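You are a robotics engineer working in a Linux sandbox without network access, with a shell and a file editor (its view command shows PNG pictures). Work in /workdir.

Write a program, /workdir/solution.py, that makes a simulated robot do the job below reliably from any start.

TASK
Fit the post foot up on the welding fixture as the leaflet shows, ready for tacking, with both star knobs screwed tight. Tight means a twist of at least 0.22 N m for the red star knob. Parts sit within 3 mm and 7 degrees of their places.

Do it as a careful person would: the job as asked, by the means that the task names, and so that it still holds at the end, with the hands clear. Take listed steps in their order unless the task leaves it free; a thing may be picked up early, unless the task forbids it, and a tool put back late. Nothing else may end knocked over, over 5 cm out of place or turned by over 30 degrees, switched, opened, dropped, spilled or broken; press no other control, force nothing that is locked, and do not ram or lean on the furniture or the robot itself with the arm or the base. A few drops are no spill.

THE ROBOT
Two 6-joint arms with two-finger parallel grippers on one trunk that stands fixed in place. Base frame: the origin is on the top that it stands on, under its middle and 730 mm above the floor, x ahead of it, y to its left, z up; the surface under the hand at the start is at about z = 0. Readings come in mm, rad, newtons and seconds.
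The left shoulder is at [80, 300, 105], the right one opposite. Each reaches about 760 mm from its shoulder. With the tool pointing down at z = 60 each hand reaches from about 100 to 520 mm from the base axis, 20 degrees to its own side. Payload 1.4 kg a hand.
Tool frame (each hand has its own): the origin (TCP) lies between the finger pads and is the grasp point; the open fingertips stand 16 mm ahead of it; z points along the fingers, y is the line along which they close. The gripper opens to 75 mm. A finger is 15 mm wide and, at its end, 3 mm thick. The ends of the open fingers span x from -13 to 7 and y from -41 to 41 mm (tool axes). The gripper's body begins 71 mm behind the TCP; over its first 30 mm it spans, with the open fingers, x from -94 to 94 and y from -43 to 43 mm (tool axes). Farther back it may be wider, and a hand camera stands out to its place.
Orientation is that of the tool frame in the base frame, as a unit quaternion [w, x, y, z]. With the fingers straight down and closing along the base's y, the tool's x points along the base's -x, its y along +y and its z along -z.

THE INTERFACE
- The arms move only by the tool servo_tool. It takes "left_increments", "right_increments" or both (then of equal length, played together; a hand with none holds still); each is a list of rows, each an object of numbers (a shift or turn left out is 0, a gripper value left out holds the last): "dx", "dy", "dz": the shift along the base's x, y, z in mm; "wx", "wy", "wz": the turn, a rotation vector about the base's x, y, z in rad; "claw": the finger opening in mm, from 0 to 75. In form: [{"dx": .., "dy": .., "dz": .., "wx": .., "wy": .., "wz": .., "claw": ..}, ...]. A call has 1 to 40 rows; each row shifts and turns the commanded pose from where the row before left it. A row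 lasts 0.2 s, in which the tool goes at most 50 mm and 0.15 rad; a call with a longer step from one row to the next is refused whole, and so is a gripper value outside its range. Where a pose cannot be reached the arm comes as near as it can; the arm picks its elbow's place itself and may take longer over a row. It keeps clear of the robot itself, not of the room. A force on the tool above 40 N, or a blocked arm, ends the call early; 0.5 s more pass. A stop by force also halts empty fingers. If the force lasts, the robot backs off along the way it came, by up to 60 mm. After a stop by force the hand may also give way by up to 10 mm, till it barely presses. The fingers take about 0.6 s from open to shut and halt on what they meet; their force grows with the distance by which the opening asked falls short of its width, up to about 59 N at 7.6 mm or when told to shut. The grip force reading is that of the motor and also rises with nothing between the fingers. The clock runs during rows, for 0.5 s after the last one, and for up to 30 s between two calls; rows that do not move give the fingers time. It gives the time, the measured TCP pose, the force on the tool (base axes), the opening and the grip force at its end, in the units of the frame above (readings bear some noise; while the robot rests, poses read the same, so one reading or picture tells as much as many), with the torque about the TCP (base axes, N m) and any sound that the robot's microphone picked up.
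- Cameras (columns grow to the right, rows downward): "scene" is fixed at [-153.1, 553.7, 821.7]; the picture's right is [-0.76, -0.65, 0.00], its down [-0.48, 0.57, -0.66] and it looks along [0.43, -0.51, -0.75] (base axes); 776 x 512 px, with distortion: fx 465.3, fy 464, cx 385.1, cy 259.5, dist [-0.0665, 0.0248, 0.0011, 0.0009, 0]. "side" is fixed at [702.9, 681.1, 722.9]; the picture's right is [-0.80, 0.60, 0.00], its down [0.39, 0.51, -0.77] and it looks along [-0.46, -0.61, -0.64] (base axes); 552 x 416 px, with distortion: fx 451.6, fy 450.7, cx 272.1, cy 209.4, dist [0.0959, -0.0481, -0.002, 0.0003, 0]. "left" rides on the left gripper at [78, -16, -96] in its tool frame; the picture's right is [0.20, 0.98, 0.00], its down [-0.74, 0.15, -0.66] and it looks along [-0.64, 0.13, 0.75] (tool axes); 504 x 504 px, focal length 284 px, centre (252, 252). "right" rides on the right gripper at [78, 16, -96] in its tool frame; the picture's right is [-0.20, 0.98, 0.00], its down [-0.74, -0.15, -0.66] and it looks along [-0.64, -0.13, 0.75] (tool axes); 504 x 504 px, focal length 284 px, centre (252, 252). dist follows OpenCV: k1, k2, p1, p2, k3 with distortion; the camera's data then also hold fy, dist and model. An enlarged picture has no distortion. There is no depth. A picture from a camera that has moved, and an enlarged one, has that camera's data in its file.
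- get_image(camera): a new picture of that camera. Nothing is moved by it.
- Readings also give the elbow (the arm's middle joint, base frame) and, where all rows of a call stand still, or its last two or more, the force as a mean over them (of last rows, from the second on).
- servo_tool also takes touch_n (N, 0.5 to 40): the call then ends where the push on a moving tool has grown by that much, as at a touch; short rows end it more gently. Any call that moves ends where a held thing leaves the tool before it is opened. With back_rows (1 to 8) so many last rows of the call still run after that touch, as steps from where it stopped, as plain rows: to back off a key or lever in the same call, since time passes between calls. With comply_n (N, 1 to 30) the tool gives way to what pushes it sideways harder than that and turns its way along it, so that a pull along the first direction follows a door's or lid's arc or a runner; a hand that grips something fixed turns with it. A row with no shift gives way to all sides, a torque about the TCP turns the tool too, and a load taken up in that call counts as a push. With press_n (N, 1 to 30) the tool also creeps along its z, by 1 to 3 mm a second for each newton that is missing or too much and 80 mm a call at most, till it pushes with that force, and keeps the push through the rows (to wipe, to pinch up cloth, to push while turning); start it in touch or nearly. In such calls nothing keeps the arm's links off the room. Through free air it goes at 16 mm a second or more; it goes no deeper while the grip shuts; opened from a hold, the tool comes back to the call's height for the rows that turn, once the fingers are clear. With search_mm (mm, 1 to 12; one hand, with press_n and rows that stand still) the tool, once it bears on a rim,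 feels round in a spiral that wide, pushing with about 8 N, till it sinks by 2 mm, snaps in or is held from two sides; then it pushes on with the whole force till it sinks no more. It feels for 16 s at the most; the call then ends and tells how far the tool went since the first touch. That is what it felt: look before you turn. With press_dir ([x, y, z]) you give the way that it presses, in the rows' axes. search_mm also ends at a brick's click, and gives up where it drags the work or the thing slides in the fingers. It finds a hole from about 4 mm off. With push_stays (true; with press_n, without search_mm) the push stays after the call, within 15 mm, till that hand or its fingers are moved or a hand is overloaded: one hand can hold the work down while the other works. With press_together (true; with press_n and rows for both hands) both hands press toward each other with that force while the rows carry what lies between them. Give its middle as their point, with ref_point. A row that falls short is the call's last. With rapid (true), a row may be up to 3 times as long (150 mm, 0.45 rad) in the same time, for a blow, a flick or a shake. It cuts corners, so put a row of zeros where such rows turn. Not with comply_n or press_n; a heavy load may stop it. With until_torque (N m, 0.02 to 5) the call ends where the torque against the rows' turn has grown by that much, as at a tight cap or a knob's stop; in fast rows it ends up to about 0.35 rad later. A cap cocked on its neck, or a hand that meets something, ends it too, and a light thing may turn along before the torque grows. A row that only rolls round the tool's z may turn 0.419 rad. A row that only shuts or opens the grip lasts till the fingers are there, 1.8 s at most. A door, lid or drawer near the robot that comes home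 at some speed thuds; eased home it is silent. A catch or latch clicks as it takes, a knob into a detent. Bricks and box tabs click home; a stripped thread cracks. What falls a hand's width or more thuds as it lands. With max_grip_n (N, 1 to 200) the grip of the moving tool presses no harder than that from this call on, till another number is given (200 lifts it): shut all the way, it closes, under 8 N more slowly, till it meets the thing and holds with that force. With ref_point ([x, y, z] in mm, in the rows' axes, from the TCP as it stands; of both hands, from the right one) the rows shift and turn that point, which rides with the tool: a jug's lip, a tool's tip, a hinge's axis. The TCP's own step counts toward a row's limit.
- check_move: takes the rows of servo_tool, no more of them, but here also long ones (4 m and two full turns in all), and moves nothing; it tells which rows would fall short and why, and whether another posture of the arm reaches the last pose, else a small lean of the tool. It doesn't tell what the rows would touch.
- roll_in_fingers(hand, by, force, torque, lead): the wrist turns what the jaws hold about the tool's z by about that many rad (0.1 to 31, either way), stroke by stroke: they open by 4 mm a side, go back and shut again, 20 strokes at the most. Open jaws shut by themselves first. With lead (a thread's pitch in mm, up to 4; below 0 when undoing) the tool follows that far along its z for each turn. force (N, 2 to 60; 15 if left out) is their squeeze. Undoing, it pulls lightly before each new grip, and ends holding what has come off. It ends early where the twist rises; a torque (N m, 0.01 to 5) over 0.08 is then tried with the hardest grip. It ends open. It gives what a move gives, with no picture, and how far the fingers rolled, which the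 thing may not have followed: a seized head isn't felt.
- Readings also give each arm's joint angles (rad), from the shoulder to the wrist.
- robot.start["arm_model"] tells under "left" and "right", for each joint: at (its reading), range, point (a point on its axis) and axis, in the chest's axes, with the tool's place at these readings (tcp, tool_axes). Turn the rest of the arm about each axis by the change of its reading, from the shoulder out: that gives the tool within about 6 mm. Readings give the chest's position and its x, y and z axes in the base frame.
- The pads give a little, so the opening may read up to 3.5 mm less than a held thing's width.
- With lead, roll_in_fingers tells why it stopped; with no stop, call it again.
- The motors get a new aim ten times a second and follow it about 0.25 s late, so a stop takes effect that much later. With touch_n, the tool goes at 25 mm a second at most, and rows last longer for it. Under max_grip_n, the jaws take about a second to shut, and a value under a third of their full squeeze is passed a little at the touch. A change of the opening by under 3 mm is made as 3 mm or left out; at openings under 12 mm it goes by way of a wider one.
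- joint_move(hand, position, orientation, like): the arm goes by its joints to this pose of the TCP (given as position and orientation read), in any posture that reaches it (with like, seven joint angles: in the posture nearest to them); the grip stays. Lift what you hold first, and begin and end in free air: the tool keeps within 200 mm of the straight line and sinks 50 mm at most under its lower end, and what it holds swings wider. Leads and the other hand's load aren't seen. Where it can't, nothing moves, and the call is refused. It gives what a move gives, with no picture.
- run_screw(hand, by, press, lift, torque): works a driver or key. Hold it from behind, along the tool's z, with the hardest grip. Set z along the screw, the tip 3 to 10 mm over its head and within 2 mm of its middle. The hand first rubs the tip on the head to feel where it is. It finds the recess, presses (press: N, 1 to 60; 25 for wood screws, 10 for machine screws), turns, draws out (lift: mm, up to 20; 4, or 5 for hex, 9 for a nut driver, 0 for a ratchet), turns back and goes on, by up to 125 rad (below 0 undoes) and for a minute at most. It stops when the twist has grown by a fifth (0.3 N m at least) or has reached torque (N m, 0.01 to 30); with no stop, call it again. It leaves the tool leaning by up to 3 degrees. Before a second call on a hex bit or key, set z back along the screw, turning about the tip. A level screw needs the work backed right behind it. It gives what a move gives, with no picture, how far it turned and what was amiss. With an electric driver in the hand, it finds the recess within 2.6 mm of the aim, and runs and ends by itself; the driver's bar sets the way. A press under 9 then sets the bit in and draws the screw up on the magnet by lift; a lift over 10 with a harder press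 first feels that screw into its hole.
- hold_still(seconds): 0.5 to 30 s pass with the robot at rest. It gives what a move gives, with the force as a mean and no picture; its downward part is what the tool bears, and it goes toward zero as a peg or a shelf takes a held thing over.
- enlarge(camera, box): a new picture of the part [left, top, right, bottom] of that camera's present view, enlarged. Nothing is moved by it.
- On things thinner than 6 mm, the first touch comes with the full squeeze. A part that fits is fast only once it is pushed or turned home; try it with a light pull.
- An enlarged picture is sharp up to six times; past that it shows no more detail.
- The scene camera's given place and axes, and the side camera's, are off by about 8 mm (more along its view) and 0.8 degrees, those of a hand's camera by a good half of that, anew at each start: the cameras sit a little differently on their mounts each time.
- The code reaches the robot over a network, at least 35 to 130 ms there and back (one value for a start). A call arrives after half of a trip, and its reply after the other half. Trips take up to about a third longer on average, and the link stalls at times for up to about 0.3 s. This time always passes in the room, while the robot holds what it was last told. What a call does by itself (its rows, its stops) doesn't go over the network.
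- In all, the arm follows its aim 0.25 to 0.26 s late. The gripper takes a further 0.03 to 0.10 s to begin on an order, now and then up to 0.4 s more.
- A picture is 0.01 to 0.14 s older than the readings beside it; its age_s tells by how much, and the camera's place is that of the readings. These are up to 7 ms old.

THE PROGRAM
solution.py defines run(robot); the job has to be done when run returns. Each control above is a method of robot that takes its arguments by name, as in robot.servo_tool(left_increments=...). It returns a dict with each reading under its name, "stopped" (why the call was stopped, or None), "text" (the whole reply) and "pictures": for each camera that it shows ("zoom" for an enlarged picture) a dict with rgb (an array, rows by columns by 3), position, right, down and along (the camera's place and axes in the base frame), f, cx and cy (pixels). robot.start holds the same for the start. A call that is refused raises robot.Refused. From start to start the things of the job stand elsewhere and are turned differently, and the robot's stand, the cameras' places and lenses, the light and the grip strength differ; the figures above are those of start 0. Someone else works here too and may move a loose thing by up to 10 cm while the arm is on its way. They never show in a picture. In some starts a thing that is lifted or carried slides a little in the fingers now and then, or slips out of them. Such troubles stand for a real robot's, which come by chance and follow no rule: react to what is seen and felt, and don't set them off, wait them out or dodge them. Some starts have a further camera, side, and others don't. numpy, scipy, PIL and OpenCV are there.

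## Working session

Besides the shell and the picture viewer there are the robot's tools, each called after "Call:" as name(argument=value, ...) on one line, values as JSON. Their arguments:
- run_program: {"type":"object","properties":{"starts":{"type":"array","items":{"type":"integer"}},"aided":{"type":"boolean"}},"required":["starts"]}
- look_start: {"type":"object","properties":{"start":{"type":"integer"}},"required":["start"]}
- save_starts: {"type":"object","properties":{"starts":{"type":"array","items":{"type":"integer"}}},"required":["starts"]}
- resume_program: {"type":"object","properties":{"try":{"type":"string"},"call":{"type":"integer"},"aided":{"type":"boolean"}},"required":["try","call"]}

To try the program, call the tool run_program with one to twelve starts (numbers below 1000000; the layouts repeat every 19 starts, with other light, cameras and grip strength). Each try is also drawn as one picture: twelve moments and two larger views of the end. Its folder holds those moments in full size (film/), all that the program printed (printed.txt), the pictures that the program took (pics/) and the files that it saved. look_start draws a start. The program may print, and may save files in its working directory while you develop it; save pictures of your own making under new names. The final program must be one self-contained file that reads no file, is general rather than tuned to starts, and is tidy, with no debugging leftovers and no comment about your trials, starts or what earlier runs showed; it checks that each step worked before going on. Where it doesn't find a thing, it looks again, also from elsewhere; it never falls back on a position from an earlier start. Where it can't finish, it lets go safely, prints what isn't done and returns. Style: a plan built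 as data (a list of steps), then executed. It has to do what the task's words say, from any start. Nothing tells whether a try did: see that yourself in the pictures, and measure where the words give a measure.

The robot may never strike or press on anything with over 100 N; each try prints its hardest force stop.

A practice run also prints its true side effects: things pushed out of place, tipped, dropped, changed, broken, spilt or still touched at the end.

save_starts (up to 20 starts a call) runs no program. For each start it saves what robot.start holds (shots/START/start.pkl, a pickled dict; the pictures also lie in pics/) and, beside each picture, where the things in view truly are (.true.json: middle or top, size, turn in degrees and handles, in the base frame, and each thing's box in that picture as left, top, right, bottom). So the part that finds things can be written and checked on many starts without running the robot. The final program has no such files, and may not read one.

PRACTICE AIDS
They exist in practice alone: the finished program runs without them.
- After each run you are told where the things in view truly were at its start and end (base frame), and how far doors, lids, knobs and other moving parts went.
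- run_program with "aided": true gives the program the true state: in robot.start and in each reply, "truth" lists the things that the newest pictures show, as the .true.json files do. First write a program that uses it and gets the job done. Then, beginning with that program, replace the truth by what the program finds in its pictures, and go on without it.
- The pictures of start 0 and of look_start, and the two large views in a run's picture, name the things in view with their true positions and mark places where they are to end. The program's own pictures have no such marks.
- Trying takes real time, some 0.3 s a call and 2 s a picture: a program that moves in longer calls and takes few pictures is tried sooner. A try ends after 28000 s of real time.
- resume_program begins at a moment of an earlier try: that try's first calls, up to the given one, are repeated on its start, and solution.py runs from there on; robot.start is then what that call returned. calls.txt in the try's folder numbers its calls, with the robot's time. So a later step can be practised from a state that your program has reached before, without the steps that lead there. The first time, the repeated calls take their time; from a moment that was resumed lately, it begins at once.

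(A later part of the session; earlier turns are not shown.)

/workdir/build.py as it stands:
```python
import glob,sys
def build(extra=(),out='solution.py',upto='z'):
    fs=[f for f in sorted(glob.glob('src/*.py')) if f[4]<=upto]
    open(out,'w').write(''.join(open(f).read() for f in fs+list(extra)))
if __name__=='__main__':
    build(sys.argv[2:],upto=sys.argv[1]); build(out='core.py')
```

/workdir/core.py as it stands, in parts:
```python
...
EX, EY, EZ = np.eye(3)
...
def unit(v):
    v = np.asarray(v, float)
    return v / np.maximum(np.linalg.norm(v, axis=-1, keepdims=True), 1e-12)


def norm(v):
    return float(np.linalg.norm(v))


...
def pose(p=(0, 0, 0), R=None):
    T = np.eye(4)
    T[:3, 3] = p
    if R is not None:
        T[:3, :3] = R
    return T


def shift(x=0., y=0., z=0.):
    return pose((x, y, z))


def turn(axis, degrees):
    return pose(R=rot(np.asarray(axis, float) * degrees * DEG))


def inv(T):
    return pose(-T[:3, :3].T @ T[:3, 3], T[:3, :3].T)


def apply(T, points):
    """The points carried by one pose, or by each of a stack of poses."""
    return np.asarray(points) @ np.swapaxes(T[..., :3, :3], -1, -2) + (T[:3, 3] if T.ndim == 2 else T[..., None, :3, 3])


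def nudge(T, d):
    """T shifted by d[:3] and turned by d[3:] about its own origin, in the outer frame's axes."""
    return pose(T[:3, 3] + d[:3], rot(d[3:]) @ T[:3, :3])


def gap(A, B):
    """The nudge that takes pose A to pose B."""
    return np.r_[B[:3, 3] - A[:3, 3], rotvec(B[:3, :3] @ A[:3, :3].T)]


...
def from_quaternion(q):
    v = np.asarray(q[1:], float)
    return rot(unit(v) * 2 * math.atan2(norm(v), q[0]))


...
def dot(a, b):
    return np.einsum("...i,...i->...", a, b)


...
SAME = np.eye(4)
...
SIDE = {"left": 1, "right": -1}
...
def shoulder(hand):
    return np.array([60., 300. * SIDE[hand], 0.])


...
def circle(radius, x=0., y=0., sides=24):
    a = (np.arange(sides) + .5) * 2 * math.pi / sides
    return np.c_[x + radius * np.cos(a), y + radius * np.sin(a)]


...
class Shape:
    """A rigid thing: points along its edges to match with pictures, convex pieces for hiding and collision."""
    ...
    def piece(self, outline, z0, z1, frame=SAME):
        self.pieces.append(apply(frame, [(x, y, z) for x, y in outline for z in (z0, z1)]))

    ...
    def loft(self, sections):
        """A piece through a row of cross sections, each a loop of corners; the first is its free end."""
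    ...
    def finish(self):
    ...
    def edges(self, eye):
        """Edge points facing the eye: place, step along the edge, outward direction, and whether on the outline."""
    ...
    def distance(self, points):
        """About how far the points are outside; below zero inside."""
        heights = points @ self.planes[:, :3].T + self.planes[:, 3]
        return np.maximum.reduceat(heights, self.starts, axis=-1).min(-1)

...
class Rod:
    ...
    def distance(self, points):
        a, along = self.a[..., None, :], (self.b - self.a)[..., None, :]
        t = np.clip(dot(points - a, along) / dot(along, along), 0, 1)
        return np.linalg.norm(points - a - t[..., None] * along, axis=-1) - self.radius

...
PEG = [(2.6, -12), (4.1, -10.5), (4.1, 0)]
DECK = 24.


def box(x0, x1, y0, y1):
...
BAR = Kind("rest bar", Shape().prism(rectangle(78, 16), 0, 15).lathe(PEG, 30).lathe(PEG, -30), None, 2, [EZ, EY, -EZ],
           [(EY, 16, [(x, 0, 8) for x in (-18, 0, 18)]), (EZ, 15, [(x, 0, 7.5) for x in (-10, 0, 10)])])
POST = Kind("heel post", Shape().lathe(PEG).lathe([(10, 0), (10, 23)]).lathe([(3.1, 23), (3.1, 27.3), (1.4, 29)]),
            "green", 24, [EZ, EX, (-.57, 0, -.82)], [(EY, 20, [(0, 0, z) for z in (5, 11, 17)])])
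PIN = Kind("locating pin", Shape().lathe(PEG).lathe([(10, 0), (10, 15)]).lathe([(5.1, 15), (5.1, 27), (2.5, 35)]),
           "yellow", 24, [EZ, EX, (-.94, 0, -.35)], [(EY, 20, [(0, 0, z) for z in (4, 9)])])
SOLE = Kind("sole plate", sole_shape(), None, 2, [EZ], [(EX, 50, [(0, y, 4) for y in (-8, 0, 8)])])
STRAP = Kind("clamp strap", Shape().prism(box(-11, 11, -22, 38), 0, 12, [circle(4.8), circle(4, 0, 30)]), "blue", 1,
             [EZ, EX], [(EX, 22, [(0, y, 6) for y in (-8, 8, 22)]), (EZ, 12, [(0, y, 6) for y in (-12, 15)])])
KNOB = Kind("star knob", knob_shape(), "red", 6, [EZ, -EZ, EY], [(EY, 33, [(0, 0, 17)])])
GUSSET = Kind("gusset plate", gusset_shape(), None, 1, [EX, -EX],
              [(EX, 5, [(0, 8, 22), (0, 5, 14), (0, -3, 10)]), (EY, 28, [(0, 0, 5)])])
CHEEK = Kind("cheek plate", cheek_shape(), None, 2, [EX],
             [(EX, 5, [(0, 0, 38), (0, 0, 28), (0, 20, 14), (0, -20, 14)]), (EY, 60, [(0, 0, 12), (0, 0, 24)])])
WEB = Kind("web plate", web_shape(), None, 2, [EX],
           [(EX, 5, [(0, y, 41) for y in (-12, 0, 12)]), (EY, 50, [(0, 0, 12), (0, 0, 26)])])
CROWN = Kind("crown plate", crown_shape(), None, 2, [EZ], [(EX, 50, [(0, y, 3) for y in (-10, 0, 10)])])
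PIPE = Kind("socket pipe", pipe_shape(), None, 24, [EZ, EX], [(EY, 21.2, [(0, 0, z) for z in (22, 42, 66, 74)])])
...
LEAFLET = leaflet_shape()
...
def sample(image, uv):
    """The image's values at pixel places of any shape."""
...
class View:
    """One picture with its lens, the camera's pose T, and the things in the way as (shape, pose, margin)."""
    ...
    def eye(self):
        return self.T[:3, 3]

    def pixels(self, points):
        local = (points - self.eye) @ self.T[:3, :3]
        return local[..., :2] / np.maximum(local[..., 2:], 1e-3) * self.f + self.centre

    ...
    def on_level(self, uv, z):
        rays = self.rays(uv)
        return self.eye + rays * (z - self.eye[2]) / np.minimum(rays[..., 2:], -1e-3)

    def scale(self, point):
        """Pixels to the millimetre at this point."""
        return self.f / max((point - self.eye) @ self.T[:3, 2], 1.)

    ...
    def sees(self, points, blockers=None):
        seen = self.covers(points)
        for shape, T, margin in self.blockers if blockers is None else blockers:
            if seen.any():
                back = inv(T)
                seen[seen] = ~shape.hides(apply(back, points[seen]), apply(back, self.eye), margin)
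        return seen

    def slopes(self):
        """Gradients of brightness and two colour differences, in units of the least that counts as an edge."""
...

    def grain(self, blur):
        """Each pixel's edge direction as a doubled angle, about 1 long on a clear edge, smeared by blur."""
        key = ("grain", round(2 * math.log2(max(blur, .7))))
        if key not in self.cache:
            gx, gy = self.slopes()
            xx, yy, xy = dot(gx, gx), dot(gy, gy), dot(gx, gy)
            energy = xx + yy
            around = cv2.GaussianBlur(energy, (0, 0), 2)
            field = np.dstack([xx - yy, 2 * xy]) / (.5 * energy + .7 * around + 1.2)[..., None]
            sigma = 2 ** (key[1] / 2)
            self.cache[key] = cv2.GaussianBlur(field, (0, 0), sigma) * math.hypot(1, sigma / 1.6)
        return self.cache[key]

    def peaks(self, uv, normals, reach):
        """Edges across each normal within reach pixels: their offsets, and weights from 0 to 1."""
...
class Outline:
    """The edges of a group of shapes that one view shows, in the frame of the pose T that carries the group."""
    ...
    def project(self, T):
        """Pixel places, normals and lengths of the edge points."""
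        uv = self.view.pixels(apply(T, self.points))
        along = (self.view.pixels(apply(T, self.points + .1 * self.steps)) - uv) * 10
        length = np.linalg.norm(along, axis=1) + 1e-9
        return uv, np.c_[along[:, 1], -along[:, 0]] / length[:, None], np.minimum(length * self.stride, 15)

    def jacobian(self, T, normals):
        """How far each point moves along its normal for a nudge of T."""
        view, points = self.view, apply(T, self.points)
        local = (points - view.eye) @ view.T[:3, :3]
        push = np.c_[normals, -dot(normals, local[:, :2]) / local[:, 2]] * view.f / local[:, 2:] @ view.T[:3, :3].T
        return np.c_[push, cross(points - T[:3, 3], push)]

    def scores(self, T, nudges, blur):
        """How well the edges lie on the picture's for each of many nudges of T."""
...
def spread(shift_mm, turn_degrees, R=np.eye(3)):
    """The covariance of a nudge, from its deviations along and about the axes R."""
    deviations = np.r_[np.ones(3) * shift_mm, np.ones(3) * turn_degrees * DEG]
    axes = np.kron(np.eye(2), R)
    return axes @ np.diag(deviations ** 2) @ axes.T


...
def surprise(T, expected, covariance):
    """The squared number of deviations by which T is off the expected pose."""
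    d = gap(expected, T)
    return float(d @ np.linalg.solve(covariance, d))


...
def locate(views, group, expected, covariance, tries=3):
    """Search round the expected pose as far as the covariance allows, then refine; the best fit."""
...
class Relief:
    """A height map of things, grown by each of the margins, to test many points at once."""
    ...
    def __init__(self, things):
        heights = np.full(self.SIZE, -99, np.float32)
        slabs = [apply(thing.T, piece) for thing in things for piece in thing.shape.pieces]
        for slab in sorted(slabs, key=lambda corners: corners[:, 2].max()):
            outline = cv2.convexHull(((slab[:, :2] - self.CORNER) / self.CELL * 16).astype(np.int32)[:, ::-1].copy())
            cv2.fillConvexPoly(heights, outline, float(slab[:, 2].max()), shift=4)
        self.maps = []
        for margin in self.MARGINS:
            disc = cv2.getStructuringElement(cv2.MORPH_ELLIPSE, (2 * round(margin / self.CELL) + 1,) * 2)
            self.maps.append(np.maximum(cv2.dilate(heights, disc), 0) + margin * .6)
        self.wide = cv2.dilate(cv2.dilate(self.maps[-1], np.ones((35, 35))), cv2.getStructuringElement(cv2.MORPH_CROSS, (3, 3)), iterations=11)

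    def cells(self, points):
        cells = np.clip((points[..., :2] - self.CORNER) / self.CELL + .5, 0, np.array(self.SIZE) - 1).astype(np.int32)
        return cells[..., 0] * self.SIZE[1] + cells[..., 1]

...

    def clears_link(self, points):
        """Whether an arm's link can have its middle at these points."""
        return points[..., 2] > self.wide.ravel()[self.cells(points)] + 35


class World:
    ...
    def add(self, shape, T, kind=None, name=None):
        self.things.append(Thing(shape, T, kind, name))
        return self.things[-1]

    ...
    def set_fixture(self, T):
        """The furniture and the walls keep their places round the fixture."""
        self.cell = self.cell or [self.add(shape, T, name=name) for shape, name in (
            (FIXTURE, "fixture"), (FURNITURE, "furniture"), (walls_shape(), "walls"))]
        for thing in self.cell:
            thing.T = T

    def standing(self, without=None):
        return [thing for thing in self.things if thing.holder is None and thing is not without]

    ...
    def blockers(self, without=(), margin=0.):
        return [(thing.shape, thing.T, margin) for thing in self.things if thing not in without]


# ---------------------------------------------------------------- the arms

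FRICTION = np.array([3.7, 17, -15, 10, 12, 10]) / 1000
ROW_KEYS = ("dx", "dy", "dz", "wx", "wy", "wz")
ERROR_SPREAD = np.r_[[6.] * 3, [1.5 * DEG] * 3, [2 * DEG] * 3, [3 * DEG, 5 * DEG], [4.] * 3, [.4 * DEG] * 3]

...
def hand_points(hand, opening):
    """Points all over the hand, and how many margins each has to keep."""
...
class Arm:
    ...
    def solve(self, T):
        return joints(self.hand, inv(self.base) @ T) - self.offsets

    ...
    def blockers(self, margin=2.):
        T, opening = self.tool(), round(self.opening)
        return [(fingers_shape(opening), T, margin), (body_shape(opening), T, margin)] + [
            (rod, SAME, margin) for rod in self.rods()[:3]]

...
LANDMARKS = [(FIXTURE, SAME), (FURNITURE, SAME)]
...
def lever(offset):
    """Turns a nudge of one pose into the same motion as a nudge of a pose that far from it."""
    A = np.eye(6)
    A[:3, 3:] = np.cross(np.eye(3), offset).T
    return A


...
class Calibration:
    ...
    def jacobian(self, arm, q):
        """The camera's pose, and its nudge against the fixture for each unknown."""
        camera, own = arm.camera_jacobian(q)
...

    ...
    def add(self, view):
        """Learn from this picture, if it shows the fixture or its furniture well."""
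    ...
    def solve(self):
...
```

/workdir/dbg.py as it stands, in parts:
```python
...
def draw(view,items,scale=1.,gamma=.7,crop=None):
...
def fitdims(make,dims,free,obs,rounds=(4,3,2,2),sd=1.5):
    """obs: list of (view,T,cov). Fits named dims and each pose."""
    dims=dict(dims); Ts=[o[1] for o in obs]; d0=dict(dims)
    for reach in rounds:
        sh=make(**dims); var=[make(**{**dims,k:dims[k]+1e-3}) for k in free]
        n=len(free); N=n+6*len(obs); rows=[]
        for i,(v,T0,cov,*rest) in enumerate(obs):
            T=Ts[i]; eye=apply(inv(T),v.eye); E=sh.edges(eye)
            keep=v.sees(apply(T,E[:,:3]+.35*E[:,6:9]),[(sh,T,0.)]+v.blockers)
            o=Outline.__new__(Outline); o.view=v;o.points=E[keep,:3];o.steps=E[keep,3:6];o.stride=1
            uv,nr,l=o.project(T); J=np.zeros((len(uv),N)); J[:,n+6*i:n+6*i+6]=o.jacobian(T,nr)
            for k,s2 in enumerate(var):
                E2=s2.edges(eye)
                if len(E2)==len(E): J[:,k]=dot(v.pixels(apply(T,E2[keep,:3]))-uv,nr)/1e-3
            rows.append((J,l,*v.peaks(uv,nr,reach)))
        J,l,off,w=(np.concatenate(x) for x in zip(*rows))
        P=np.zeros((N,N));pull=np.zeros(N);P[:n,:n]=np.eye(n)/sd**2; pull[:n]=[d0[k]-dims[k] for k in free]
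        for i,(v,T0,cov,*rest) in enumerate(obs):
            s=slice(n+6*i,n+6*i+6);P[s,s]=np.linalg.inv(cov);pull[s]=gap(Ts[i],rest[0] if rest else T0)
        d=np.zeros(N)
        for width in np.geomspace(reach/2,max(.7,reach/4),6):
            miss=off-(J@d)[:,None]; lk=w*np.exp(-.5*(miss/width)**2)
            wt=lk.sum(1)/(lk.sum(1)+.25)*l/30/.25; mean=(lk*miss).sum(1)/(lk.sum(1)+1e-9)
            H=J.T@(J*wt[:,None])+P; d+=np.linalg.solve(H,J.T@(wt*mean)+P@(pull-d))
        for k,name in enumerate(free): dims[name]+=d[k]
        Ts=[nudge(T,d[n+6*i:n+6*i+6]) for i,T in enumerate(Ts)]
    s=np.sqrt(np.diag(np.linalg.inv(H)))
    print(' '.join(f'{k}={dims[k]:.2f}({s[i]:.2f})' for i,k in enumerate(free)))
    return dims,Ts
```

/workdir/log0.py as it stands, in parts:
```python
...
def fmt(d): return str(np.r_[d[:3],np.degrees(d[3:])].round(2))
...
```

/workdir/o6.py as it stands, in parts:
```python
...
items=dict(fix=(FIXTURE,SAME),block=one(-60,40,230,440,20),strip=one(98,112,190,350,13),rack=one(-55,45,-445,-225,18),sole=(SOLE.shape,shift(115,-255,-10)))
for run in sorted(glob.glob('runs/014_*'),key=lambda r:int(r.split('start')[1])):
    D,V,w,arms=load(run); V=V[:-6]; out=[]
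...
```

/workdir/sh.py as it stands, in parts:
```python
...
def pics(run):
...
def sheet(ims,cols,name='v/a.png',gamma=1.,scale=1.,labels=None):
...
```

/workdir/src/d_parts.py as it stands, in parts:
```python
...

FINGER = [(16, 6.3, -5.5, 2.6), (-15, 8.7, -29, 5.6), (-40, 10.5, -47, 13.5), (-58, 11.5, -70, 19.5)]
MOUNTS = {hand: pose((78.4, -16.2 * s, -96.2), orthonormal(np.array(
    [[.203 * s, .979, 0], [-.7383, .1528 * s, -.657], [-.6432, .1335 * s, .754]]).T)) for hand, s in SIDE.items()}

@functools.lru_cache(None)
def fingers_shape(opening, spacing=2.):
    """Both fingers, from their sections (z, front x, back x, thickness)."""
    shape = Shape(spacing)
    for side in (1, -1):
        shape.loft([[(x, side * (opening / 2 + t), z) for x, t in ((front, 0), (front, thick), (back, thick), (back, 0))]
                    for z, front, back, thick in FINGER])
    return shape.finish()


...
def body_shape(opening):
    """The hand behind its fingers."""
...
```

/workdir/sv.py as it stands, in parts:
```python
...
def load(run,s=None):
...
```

View /workdir/v/a.png

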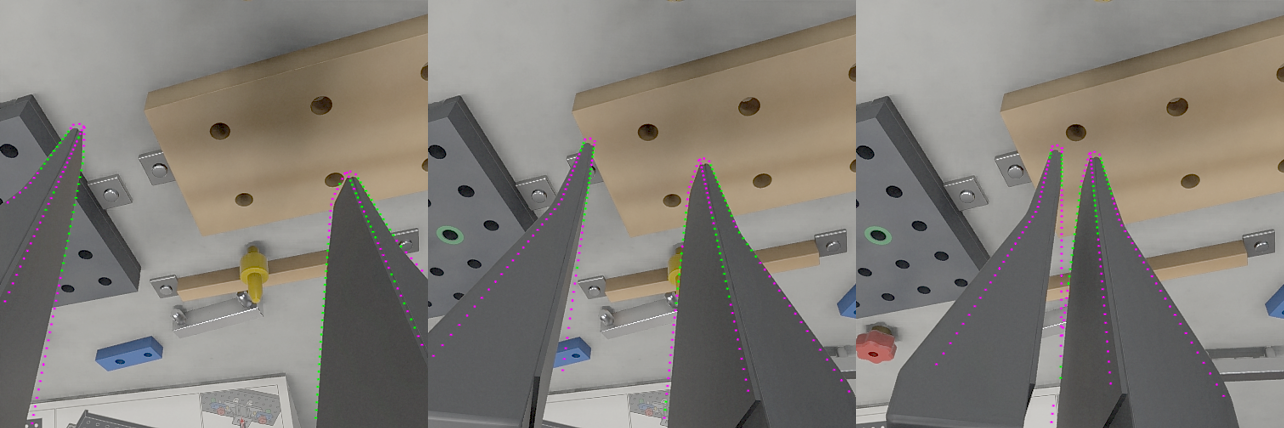

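```bash
cd /workdir; cat > m7.py <<'E'
from sv import *
import inspect
dflt=lambda f:{k:v.default for k,v in inspect.signature(f).parameters.items()}
def fing(opening=75,z0=15.3,f0=5.5,b0=-5.5,t0=2.6,i0=0,j0=0,z1=-15,f1=8.7,b1=-29,t1=5.6,i1=.3,j1=.3,f2=10.5,b2=-47,t2=14,i2=1,j2=1,f3=11.5,b3=-62,t3=21,i3=1.5,j3=1.5):
    s=Shape(1.5)
    for sg in(1,-1):
        s.loft([[(f,sg*(opening/2+i),z),(f,sg*(opening/2+t),z),(b,sg*(opening/2+t),z),(b,sg*(opening/2+j),z)] for z,f,b,t,i,j in((z0,f0,b0,t0,i0,j0),(z1,f1,b1,t1,i1,j1),(-40,f2,b2,t2,i2,j2),(-55,f3,b3,t3,i3,j3))])
    return s.finish()
# joint fit: one pose per camera, three openings
cams=[]
for run in sorted(glob.glob('runs/014_*')):
    D,V,w,arms=load(run)
    for k,vs in enumerate((V[-6:-3],V[-3:])):
        cov=D['cov'][17*k+11:17*k+17,17*k+11:17*k+17]; m=vs[0].arm.mount
        for v in vs: v.T=m; v.blockers=[]; v.slopes(); v.rgb=None
        A=lever(-m[:3,3]); cams.append((vs,A@cov@A.T))
    del V
print(np.sqrt(np.diag(cov)).round(4))
dims=dflt(fing); dims.pop('opening'); free=list(dims); d0=dict(dims); Ts=[SAME]*len(cams); n=len(free); N=n+6*len(cams)
for reach in (8,6,5,4,3,2,2):
    rows=[]; S={o:(fing(o,**dims),[fing(o,**{**dims,k:dims[k]+1e-3}) for k in free]) for o in (75,30,8)}
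    for i,(vs,cov) in enumerate(cams):
        T=Ts[i]
        for v in vs:
            sh,var=S[round(v.opening)]; eye=apply(inv(T),v.eye); E=sh.edges(eye)
            keep=v.sees(apply(T,E[:,:3]+.35*E[:,6:9]),[(sh,T,0.)])&(E[:,9]>0)&(E[:,2]>-42)
            o=Outline.__new__(Outline); o.view=v;o.points=E[keep,:3];o.steps=E[keep,3:6];o.stride=1
            uv,nr,l=o.project(T); J=np.zeros((len(uv),N)); J[:,n+6*i:n+6*i+6]=o.jacobian(T,nr)
            for k,s2 in enumerate(var):
                E2=s2.edges(eye)
                if len(E2)==len(E): J[:,k]=dot(v.pixels(apply(T,E2[keep,:3]))-uv,nr)/1e-3
            rows.append((J,l,*v.peaks(uv,nr,reach)))
    J,l,off,w=(np.concatenate(x) for x in zip(*rows))
    P=np.zeros((N,N));pull=np.zeros(N);P[:n,:n]=np.eye(n)/1.5**2; pull[:n]=[d0[k]-dims[k] for k in free]
    for i,(vs,cov) in enumerate(cams): s=slice(n+6*i,n+6*i+6);P[s,s]=np.linalg.inv(cov);pull[s]=gap(Ts[i],SAME)
    d=np.zeros(N)
    for width in np.geomspace(reach/2,max(.7,reach/4),6):
        miss=off-(J@d)[:,None]; lk=w*np.exp(-.5*(miss/width)**2)
        wt=lk.sum(1)/(lk.sum(1)+.25)*l/30/max(.25,width**2/4); mean=(lk*miss).sum(1)/(lk.sum(1)+1e-9)
        H=J.T@(J*wt[:,None])+P; d+=np.linalg.solve(H,J.T@(wt*mean)+P@(pull-d))
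    for k,name in enumerate(free): dims[name]+=d[k]
    Ts=[nudge(T,d[n+6*i:n+6*i+6]) for i,T in enumerate(Ts)]
s=np.sqrt(np.diag(np.linalg.inv(H))); print(' '.join(f'{k}={dims[k]:.2f}({s[i]:.2f})' for i,k in enumerate(free)), (lk.max(1)>.4).mean())
G=np.array([gap(SAME,T) for T in Ts]); print(fmt(G[::2].mean(0)),fmt(G[::2].std(0)),fmt(G[1::2].mean(0)),fmt(G[1::2].std(0)))
D,V,w,arms=load(run); ims=[]
for v,T in zip(V[-6:],[Ts[-2]]*3+[Ts[-1]]*3):
    v.T=v.arm.mount; v.blockers=[]; ims.append(draw(v,[(fing(v.opening,**dims),T)],scale=.85,gamma=.45))
sheet(ims,3)
E
python3 m7.py
```

```text
[0.2768 0.8545 0.6414 0.0009 0.001  0.0068]Traceback (most recent call last):
  File "/workdir/m7.py", line 25, in <module>
    sh,var=S[round(v.opening)]; eye=apply(inv(T),v.eye); E=sh.edges(eye)
           ~^^^^^^^^^^^^^^^^^^
KeyError: 9
```

View /workdir/v/a.png

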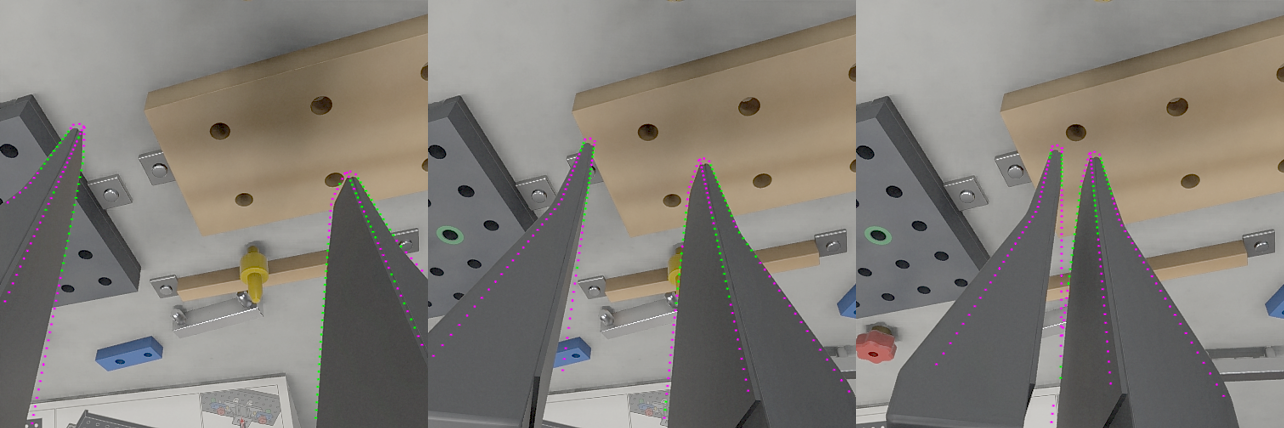

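```bash
cd /workdir; sed -i 's/        A=lever(-m\[:3,3\]); cams/        print([v.opening for v in vs],end=""); vs=[v for v in vs if min(abs(v.opening-o) for o in (75,30,8))<.35]\n        A=lever(-m[:3,3]); cams/' m7.py; python3 m7.py
```

```text
[74.9, 30.1, 8.4][74.9, 30.1, 8.4][75.1, 30.2, 8.6][75.1, 30.5, 7.0][74.9, 30.0, 8.0][74.9, 29.6, 7.2][75.0, 29.8, 7.5][75.0, 29.8, 7.5][75.0, 30.2, 8.5][75.0, 30.1, 8.2][75.1, 30.3, 8.9][75.1, 30.0, 8.1][75.0, 30.6, 7.1][75.0, 29.8, 7.7][75.0, 29.5, 7.1][75.0, 30.5, 9.0][75.1, 30.2, 8.6][75.1, 30.2, 8.6][75.0, 29.8, 7.5][75.0, 29.5, 7.2][75.0, 30.0, 8.1][75.0, 30.2, 8.4][75.1, 29.9, 7.8][75.1, 30.3, 8.2][0.2768 0.8545 0.6414 0.0009 0.001  0.0068]
z0=13.11(0.14) f0=5.99(0.07) b0=-6.36(0.14) t0=2.77(0.03) i0=-0.12(0.03) j0=-0.04(0.03) z1=-13.55(0.16) f1=6.04(0.07) b1=-29.69(0.16) t1=7.53(0.04) i1=0.65(0.03) j1=0.83(0.03) f2=6.20(0.09) b2=-53.70(0.25) t2=18.47(0.08) i2=2.49(0.03) j2=2.62(0.04) f3=10.88(1.20) b3=-62.00(1.50) t3=21.82(0.99) i3=2.06(0.91) j3=1.50(1.50) 0.8465396188565697
[-0.06  0.04 -0.05 -0.01  0.01 -0.  ] [0.25 0.21 0.57 0.04 0.04 0.26] [ 0.04  0.02  0.19  0.   -0.01 -0.04] [0.27 0.3  0.8  0.03 0.03 0.26]
```

View /workdir/v/a.png

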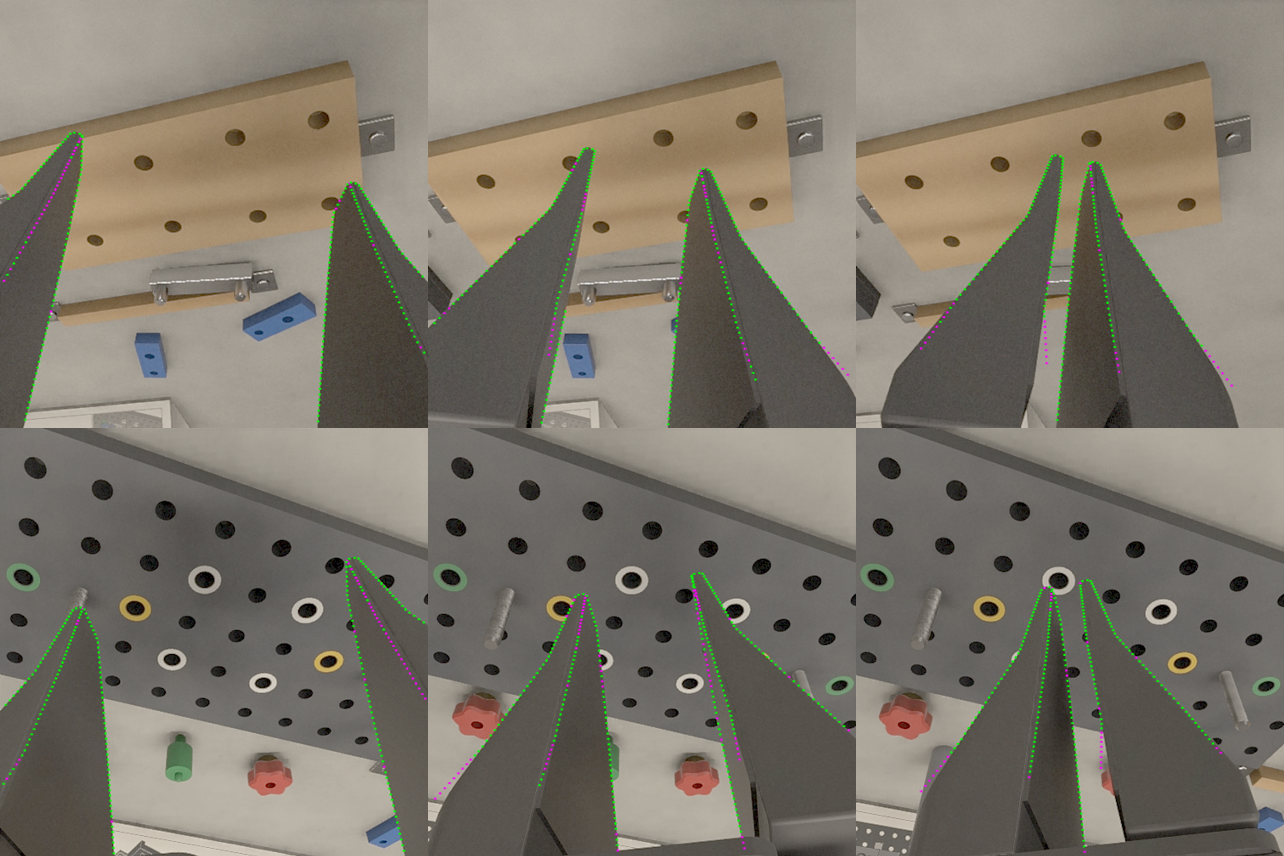

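```bash
cd /workdir; python3 - <<'E'
s=open('src/d_parts.py').read()
a=s.index("FINGER = ["); b=s.index("MOUNTS =")
s=s[:a]+"FINGER = [(13.1, 6, -6.4, -.1, 2.8), (-13.5, 6, -29.7, .75, 7.5), (-40, 6.2, -53.7, 2.55, 18.5), (-57, 10, -69, 2.5, 22)]\n"+s[b:]
a=s.index("def fingers_shape"); b=s.index("@functools.lru_cache(None)\ndef body_shape")
s=s[:a]+'''def fingers_shape(opening, spacing=2., sections=4):
    """Both fingers, from their sections (z, front x, back x, inner face, outer face)."""
    shape = Shape(spacing)
    for side in (1, -1):
        shape.loft([[(x, side * (opening / 2 + y), z) for x, y in ((front, inner), (front, outer), (back, outer), (back, inner))]
                    for z, front, back, inner, outer in FINGER[:sections]])
    return shape.finish()


'''+s[b:]
open('src/d_parts.py','w').write(s)
E
python3 build.py z; python3 - <<'E'
from dbg import *
rd=lambda r,h: pose(r[h+'_position'],from_quaternion(r[h+'_orientation']))
P,L=pics('runs/009_start0'); ims=[]
for n in (0,2,4,6,8,1):
    i,k,p=P[n]; r=[x[2] for x in L[:i] if 'left_position' in x[2]][-1]
    v=View(p); T=rd(r,'left'); T=nudge(T,np.r_[0,0,0,np.radians((1.3,-3,-6))])
    ft=locate([v],[(fingers_shape(75),SAME)],T,spread(9,2)); print(round(ft.share,2),r['left_gripper_width'])
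    im=draw(v,[([(fingers_shape(75),SAME),(body_shape(75),SAME)],ft.T)],.85,.45)
    for q in v.pixels(apply(ft.T,hand_points('left',75)[0][-4:]))*.85: cv2.circle(im,tuple(int(x) for x in q),2,(255,0,0),-1)
    ims.append(im)
sheet(ims,3)
E
```

```text
0.58 74.9
0.58 74.9
0.82 74.9
0.78 74.9
0.6 74.9
0.43 74.9
```

View /workdir/v/a.png

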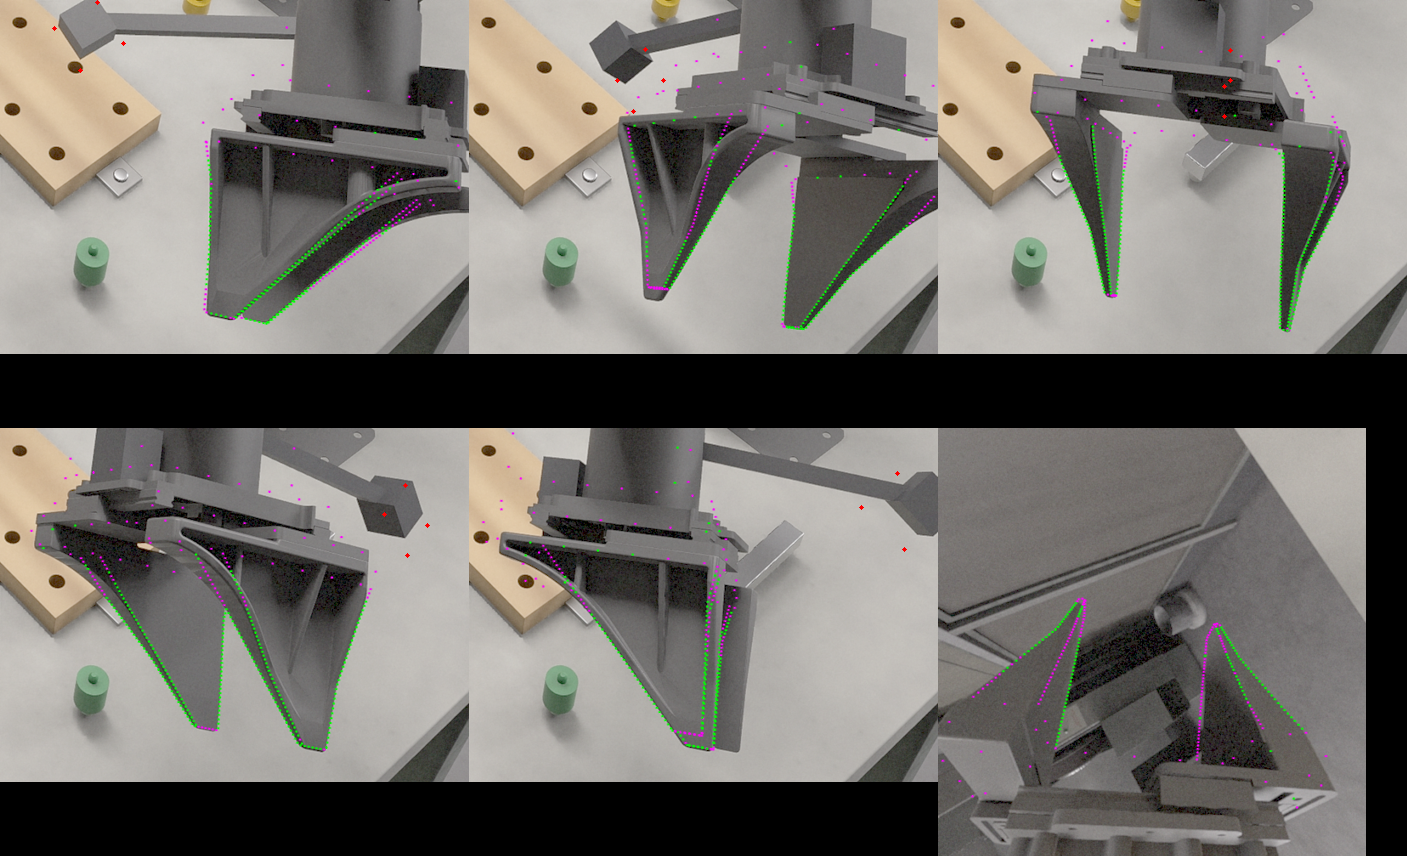

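```bash
cd /workdir; cat >> sv.py <<'E'
CY={0:-330,1:-330,8:-330,2:-430,5:-430,6:-430,9:-430,11:-430,3:-80,10:-80,14:-80,16:-80,17:-80,4:-180,18:-180,7:-230,12:-230,13:-230,15:-230}
def nominal(s): s%=19; return shift({3:250,16:200}.get(s,300)+5,CY[s]+265,DECK)
def truths(run,F):
    s=int(run.split('start')[-1]); out={}
    for t in pickle.load(open(run+'/survey.pkl','rb'))['truth']:
        out[(t['name'],tuple(np.round(t['centre'])))]=dict(t,c=apply(F@inv(nominal(s)),t['centre']))
    return list(out.values())
def runs(n): return sorted(glob.glob(f'runs/{n:03d}_*'),key=lambda r:int(r.split('start')[1]))
E
python3 - <<'E'
from sv import *
import collections
S=collections.defaultdict(list)
for run in runs(14):
    D,V,w,arms=load(run); V=V[:-6]
    T=truths(run,D['F'])+[dict(name='wood',c=apply(D['F'],(-10,290,-4))),dict(name='wood',c=apply(D['F'],(-5,-300,-6))),dict(name='wood',c=apply(D['F'],(105,250,-11)))]
    for v in V:
        white=np.median(v.rgb[::4,::4].reshape(-1,3)/(v.rgb[::4,::4].reshape(-1,3).mean(1,keepdims=True)+1e-3),0)
        for t in T:
            if v.sees(t['c'][None])[0] and v.scale(t['c'])>.6:
                c=sample(cv2.blur(v.rgb,(3,3)),v.pixels(t['c'][None]))[0]/white+4
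                S[t['name']].append(np.log([c[0]/c[1],c[2]/c[1],c.mean()]))
    print(run[-3:],[ (t['name'][:6],t['tilt'],t['foot_top_z']) for t in T if 'leaflet' in t['name']], [apply(inv(D['F']),t['c']).round() for t in T if 'leaflet' in t['name']],[ (t['yaw'],t['size']) for t in T if 'leaflet' in t['name']])
for k,a in S.items(): print(k,len(a),np.percentile(a,[10,25,50,75,90],axis=0).T[:2].round(2).tolist())
E
```

```text
rt0 [] [] []
rt3 [] [] []
rt5 [] [] []
rt7 [] [] []
rt8 [] [] []
rt9 [] [] []
t10 [] [] []
t11 [] [] []
t13 [] [] []
t15 [] [] []
t16 [] [] []
t17 [] [] []
socket pipe 105 [[-0.06, -0.05, -0.04, -0.03, -0.01], [0.04, 0.06, 0.08, 0.09, 0.11]]
heel post 207 [[-0.87, -0.81, -0.76, -0.66, -0.57], [-0.61, -0.57, -0.53, -0.46, -0.39]]
clamp strap 186 [[-0.6, -0.56, -0.51, -0.41, -0.3], [0.56, 0.62, 0.66, 0.69, 0.71]]
rest bar 182 [[-0.02, -0.01, -0.0, 0.01, 0.02], [-0.01, 0.0, 0.02, 0.05, 0.07]]
wood 311 [[0.21, 0.23, 0.25, 0.27, 0.28], [-0.41, -0.39, -0.35, -0.32, -0.29]]
slotted sole plate 114 [[-0.05, -0.04, -0.04, -0.03, -0.02], [0.08, 0.09, 0.1, 0.11, 0.11]]
locating pin 167 [[0.24, 0.27, 0.29, 0.32, 0.36], [-2.41, -2.21, -1.96, -1.72, -1.43]]
cheek plate 186 [[0.02, 0.07, 0.13, 0.17, 0.22], [-0.25, -0.16, -0.08, -0.0, 0.04]]
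web plate 91 [[-0.03, 0.04, 0.09, 0.14, 0.25], [-0.35, -0.11, -0.03, 0.03, 0.09]]
crown plate 71 [[0.23, 0.24, 0.25, 0.27, 0.28], [-0.4, -0.38, -0.35, -0.32, -0.3]]
gusset plate 136 [[0.03, 0.07, 0.11, 0.15, 0.2], [-0.23, -0.14, -0.07, -0.01, 0.03]]
```

```bash
cd /workdir; python3 - <<'E'
s=open('src/d_parts.py').read()
s=s.replace('"green", 24','GREEN, 24').replace('"yellow", 24','YELLOW, 24').replace('"blue", 1','BLUE, 1').replace('"red", 6','RED, 6')
s=s.replace("DECK = 24.\n","DECK = 24.\nGREEN, YELLOW, BLUE, RED = (-.75, -.52), (.3, -1.9), (-.5, .65), (1.15, -.15)  # logs of red and blue over green\n")
open('src/d_parts.py','w').write(s)
s=open('src/e_vision.py').read()
s=s.replace('''    def grain(self, blur):''','''    def coloured(self, colour):
        """Which pixels have this colour."""
        if colour not in self.cache:
            logs = np.log(cv2.blur(self.rgb, (3, 3)).astype(np.float32) + 4)
            tint = logs[..., ::2] - logs[..., 1:2]
            tint -= np.median(tint[::5, ::5], axis=(0, 1)).clip(-.2, .2)
            along = tint @ unit(colour).astype(np.float32)
            self.cache[colour] = (along > .42 * norm(colour)) & (along > .92 * np.linalg.norm(tint, axis=2))
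        return self.cache[colour]

    def hidden(self, blockers):
        """Which pixels look at the table through one of the blockers."""
        grid = np.dstack(np.meshgrid(*(np.linspace(4, size - 5, 100) for size in self.size))).reshape(-1, 2)
        coarse = ~self.sees(self.on_level(grid, 0.), blockers).reshape(100, 100)
        return cv2.dilate(cv2.resize(coarse.astype(np.uint8), tuple(self.size.tolist())), np.ones((5, 5))) > 0

    def grain(self, blur):''')
open('src/e_vision.py','w').write(s)
s=open('src/f_world.py').read()
s=s.replace('''        self.maps = []
''','''        self.bare, self.maps = np.maximum(heights, 0), []
''').replace("cv2.dilate(heights, disc), 0) + margin * .6)","XX").replace("np.maximum(XX","cv2.dilate(self.bare, disc) + margin * .6)")
s=s.replace('''    def clears_link(''','''    def ground(self, points):
        return self.bare.ravel()[self.cells(points)]

    def clears_link(''')
s=s.replace('''        return [(thing.shape, thing.T, margin) for thing in self.things if thing not in without]
''','''        return [(thing.shape, thing.T, margin) for thing in self.things if thing not in without]

    def unveil(self, views, *things):
        """Let everything but these things stand in the way of the views."""
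        for view in views:
            view.blockers = view.hands + self.blockers(things)
        return views
''')
open('src/f_world.py','w').write(s)
E
cat > src/i_find.py <<'E'


# ---------------------------------------------------------------- finding the parts

RACKED = [(SOLE, shift(115, -255, -10)), (CROWN, shift(115, -395, -10))] + [
    (kind, shift(x, y, z)) for x in (-33, 23) for kind, y, z in ((CHEEK, -265, -6), (WEB, -343, -18), (GUSSET, -414, -6))]
LOOSE = [KNOB, KNOB, STRAP, STRAP, POST, POST, PIN, PIN, PIPE, BAR, BAR]


def best_views(views, point, count):
    """The views that show the point largest, from different sides."""
    around = point + np.r_[np.c_[circle(12, sides=6), np.full(6, 6)], [[0, 0, 12]]]
    worth = np.array([view.sees(around).mean() * view.scale(point) for view in views])
    sights, chosen = unit([view.eye - point for view in views]), []
    while len(chosen) < count and worth.max() > .3:
        best = int(np.argmax(worth))
        chosen.append(views[best])
        worth *= np.clip(np.linalg.norm(sights - sights[best], axis=1) * 1.5, .4, 1)
        worth[best] = 0
    return chosen


def evidence(view, colour, world):
    """For each pixel, whether it shows an unknown thing of that colour (None is grey), and whether it can tell."""
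    if "hands" not in view.cache:
        view.cache["hands"] = view.hidden(view.hands)
    tells = ~view.cache["hands"] & ~view.hidden(world.blockers(world.cell[:2], 2.))
    if colour:
        return view.coloured(colour) & tells, tells
    gx, gy = view.slopes()
    known = sum(view.coloured(c).astype(np.uint8) for c in (GREEN, YELLOW, BLUE, RED))
    outline = Outline(view, LANDMARKS, world.fixture, 9999)
    if len(outline.points):
        known[tuple(outline.project(world.fixture)[0].round().astype(int).T[::-1])] = 1
    edges = (dot(gx, gx) + dot(gy, gy) > 3) & tells & (cv2.dilate(known, np.ones((9, 9))) == 0)
    disc = cv2.getStructuringElement(cv2.MORPH_ELLIPSE, (21, 21))
    return cv2.morphologyEx(edges.astype(np.uint8), cv2.MORPH_CLOSE, disc) > 0, tells


def table_grid(world, step):
    """Points over the table, 9 mm above what stands there, and which of them a hand can get to."""
    x, y = np.meshgrid(np.arange(-40, 680, step), np.arange(-760, 800, step), indexing="ij")
    points = np.dstack([x, y, np.zeros(x.shape)])
    points[..., 2] = Relief([thing for thing in world.standing() if not thing.kind]).ground(points) + 9
    local = apply(inv(world.fixture), points)
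    reach = np.min([np.linalg.norm(points - shoulder(hand), axis=2) for hand in SIDE], 0)
    return points, (np.abs(local[..., 1]) < 605) & (local[..., 0] > -365) & (points[..., 2] < 40) & (reach < 620) & (reach > 55)


def suspects(views, colour, world):
    """Patches of the table where most views show an unknown thing of that colour, the largest first."""
    points, usable = table_grid(world, 3.)
    votes, voters = np.zeros((2, usable.sum()))
    for view in views:
        shown, tells = evidence(view, colour, world)
        uv = view.pixels(points[usable])
        weight = np.minimum(view.f / np.linalg.norm(points[usable] - view.eye, axis=1), 1.5) ** 2
        votes += weight * sample(shown.astype(np.float32), uv)
        voters += weight * sample(tells.astype(np.float32), uv)
    marked = np.zeros(usable.shape, np.uint8)
    marked[usable] = votes > .55 * voters + .12
    count, labels = cv2.connectedComponents(cv2.morphologyEx(marked, cv2.MORPH_CLOSE, np.ones((3, 3))))
    patches = [points[labels == label] for label in range(1, count)]
    return sorted((patch for patch in patches if len(patch) >= 6), key=len, reverse=True)


def lying_doubt(kind, T):
    """How far off a first guess at a free part's pose may be."""
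    doubt = spread([2.5, 2.5, 2.5], [5, 5, 6])
    if kind.round:
        free = np.eye(6) - np.outer(*[np.r_[0, 0, 0, T[:3, 2]]] * 2) * .98
        doubt = free @ doubt @ free.T
    return doubt


def colour_match(views, kind, T):
    """How much of the part's middle has its colour in the views, or has none if it is grey."""
    points = apply(T, np.array([piece.mean(0) for piece in kind.shape.pieces if len(piece)])[:, None] * .4 + .6 * kind.shape.corners[::7]).reshape(-1, 3)
    shown = []
    for view in views:
        mask = view.coloured(kind.colour) if kind.colour else ~np.any([view.coloured(c) for c in (GREEN, YELLOW, BLUE, RED)], 0)
        shown += list(sample(mask.astype(np.float32), view.pixels(points[view.sees(points)])))
    return np.mean(shown) if shown else 0.


def identify(views, kind, patch):
    """The pose in which a part of this kind, resting on the patch, best fits the views."""
    centre = np.r_[patch[:, :2].mean(0), np.median(patch[:, 2]) - 9]
    views = best_views(views, centre + [0, 0, 9], 4)
    spots = np.unique((patch[:, None, :2] + circle(4, sides=4) - centre[:2]).reshape(-1, 2) // 3.5, axis=0) * 3.5 + 1.75
    nudges = np.c_[spots[::len(spots) // 500 + 1], np.zeros((len(spots[::len(spots) // 500 + 1]), 4))]
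    fits = []
    for rest in kind.rests if views else ():
        repeats = len(kind.symmetries) if abs(rest[2, 2]) > .99 else 1
        guesses = []
        for yaw in range(0, 360 // repeats, 15 if kind.shape.radius < 50 else 8):
            T = turn(EZ, yaw) @ rest
            T[:3, 3] += centre - apply(T, kind.shape.middle) * [1, 1, 0]
            score = sum(Outline(view, [(kind.shape, SAME)], T, 120).scores(T, nudges, 2.2 * view.scale(centre)) for view in views[:3])
            guesses.append((score.max(), nudge(T, nudges[np.argmax(score)])))
        for _, T in sorted(guesses, key=lambda guess: -guess[0])[:3]:
            fit = settle_on(views, kind, T, lying_doubt(kind, T))
            fit.merit = fit.share + .08 * math.log(fit.length / len(views) + 1) - .006 * fit.surprise + .3 * colour_match(views, kind, fit.T)
            fits.append(fit)
    return max(fits, key=lambda fit: fit.merit, default=None)


def settle_on(views, kind, T, doubt, tries=3):
    """Fit a part near the pose T; its doubt is about its middle."""
    middle = pose(kind.shape.middle)
    fit = locate(views, [(kind.shape, inv(middle))], T @ middle, doubt, tries)
    fit.surprise, fit.T = surprise(fit.T, T @ middle, doubt), fit.T @ inv(middle)
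    return fit


def find_leaflet(views, world):
    expected = world.fixture @ shift(238, -20, -DECK)
    views = best_views(world.unveil(views), expected[:3, 3], 5)
    return locate(views, [(LEAFLET, SAME)], expected, spread([22, 30, .5], [.2, .6, 3.5]), tries=8)


def find_racked(views, world):
    """Look for the plates in their holders; the kinds of those that are not there."""
    things, missing = [world.add(kind.shape, world.fixture @ place, kind) for kind, place in RACKED], []
    for thing in things:
        doubt = spread([6, 6, 1], [.5, .5, 4]) if thing.kind in (SOLE, CROWN) else spread(1, 1.2)
        fit = settle_on(best_views(world.unveil(views, thing), thing.middle, 4), thing.kind, thing.T, doubt)
        thing.T, thing.share = fit.T, fit.share
        if fit.share < .4:
            world.things.remove(thing)
            missing.append(thing.kind)
    return missing


def find_loose(views, world, wanted):
    """Look all over the views for parts of the wanted kinds; the kinds of those not found."""
    wanted = list(wanted)
    for colour in (RED, BLUE, GREEN, YELLOW, None):
        patches = suspects(views, colour, world)[:14] if any(kind.colour == colour for kind in wanted) else []
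        while patches:
            patch, world.unveil(views)[:0] = patches.pop(0), []
            fits = [(kind, identify(views, kind, patch)) for kind in dict.fromkeys(wanted) if kind.colour == colour]
            kind, fit = max(((k, f) for k, f in fits if f), key=lambda pair: pair[1].merit, default=(None, None))
            if fit: print(kind.name, len(patch), patch.mean(0).round(), round(fit.share, 2), round(fit.merit, 2), round(fit.surprise), int(fit.length), [round(f.merit, 2) for k, f in fits if f]) if VERBOSE else 0
            if fit and fit.share > (.45 if colour else .55) and colour_match(views, kind, fit.T) > .5:
                world.add(kind.shape, fit.T, kind).share = fit.share
                wanted.remove(kind)
                rest = patch[kind.shape.distance(apply(inv(fit.T), patch)) > 12]
                patches = sorted(patches + [rest] * (len(rest) > 12), key=len, reverse=True)
    return wanted
VERBOSE = 0
E
python3 build.py z; cat > f1.py <<'E'
from sv import *
import core,time
core.VERBOSE=int(sys.argv[2]) if len(sys.argv)>2 else 0
for s in eval(sys.argv[1]):
    run=f'runs/014_start{s}'; D,V,w,arms=load(run); V=V[:-6]; w.set_fixture(D['F']); t=time.time()
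    f=find_leaflet(V,w); w.add(LEAFLET,f.T,name='leaflet'); print(s,'leaflet',round(f.share,2),fmt(gap(SAME,inv(w.fixture)@f.T)),end=' ')
    m=find_racked(V,w); print([round(t.share,2) for t in w.things if t.kind],round(time.time()-t,1))
    m=find_loose(V,w,m+LOOSE); out=[]
    T=truths(run,D['F'])
    for th in w.things:
        if th.kind in LOOSE:
            c=[t for t in T if th.name in t['name']]; t0=min(c,key=lambda t:norm(t['c']-th.middle)) if c else None
            top=apply(th.T,th.shape.corners)[:,2].max(); tilt=np.degrees(np.arccos(np.clip(th.T[2,2],-1,1)))
            e=norm((t0['c']-th.middle)[:2]) if t0 else -1
            bad=not t0 or e>2.5 or abs(top-t0['foot_top_z'][1])>2.5 or abs(tilt-t0['tilt'])>6
            out.append(f"{th.name.split()[-1]} {th.share:.2f}"+(f" [e{e:.1f} top{top:.0f} tilt{tilt:.0f}"+(f" vs {t0['foot_top_z'][1]:.0f} {t0['tilt']}]" if t0 else "]") if bad else ''))
    print('   ',', '.join(out),'MISSING' if m else '',[k.name for k in m],round(time.time()-t,1))
    pickle.dump([(t.name,t.T) for t in w.things if t.kind or t.name=='leaflet'],open(run+'/found.pkl','wb'))
E
python3 f1.py "[0]" 1
```

```text
0 leaflet 0.85 [216.06 -31.74 -22.58  -0.89   1.35   2.47] [0.75, 0.69, 0.67, 0.67, 0.68, 0.61, 0.67, 0.6] 1.5
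star knob 105 [447. 157.   9.] 0.58 1.3 2 893 [np.float32(1.3)]
star knob 101 [457. -17.   9.] 0.55 1.22 2 614 [np.float32(1.22)]
clamp strap 187 [487. 298.   9.] 0.7 1.42 1 776 [np.float32(1.42)]
clamp strap 159 [164. 111.   9.] 0.74 1.48 1 984 [np.float32(1.48)]
heel post 53 [371. 435.   9.] 0.68 1.34 1 292 [np.float32(1.34)]
heel post 28 [402.  30.   9.] 0.61 1.26 1 391 [np.float32(1.26)]
locating pin 44 [587. 169.   9.] 0.58 1.22 1 176 [np.float32(1.22)]
locating pin 33 [147. 326.   9.] 0.66 1.31 0 466 [np.float32(1.31)]
rest bar 513 [76. 31.  9.] 0.68 1.39 2 822 [np.float32(1.1), np.float32(1.39)]
rest bar 420 [516.  -9.   9.] 0.46 1.09 8 335 [np.float32(0.96), np.float32(1.09)]
rest bar 345 [189. 449.   9.] 0.59 1.28 8 675 [np.float32(1.13), np.float32(1.28)]
socket pipe 301 [ 400. -369.   11.] 0.25 0.87 8 198 [np.float32(0.87)]
socket pipe 233 [ 577. -308.    9.] 0.32 0.94 1 143 [np.float32(0.94)]
socket pipe 158 [30. 44.  9.] 0.37 0.95 4 131 [np.float32(0.95)]
socket pipe 139 [414. -64.   9.] 0.69 1.41 1 760 [np.float32(1.41)]
    knob 0.58 [e-1.0 top23 tilt3], knob 0.55 [e-1.0 top22 tilt1], strap 0.70, strap 0.74, post 0.68, post 0.61, pin 0.58, pin 0.66, bar 0.68, bar 0.59 [e1.0 top30 tilt8 vs 27 0], pipe 0.69  [] 33.3
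```

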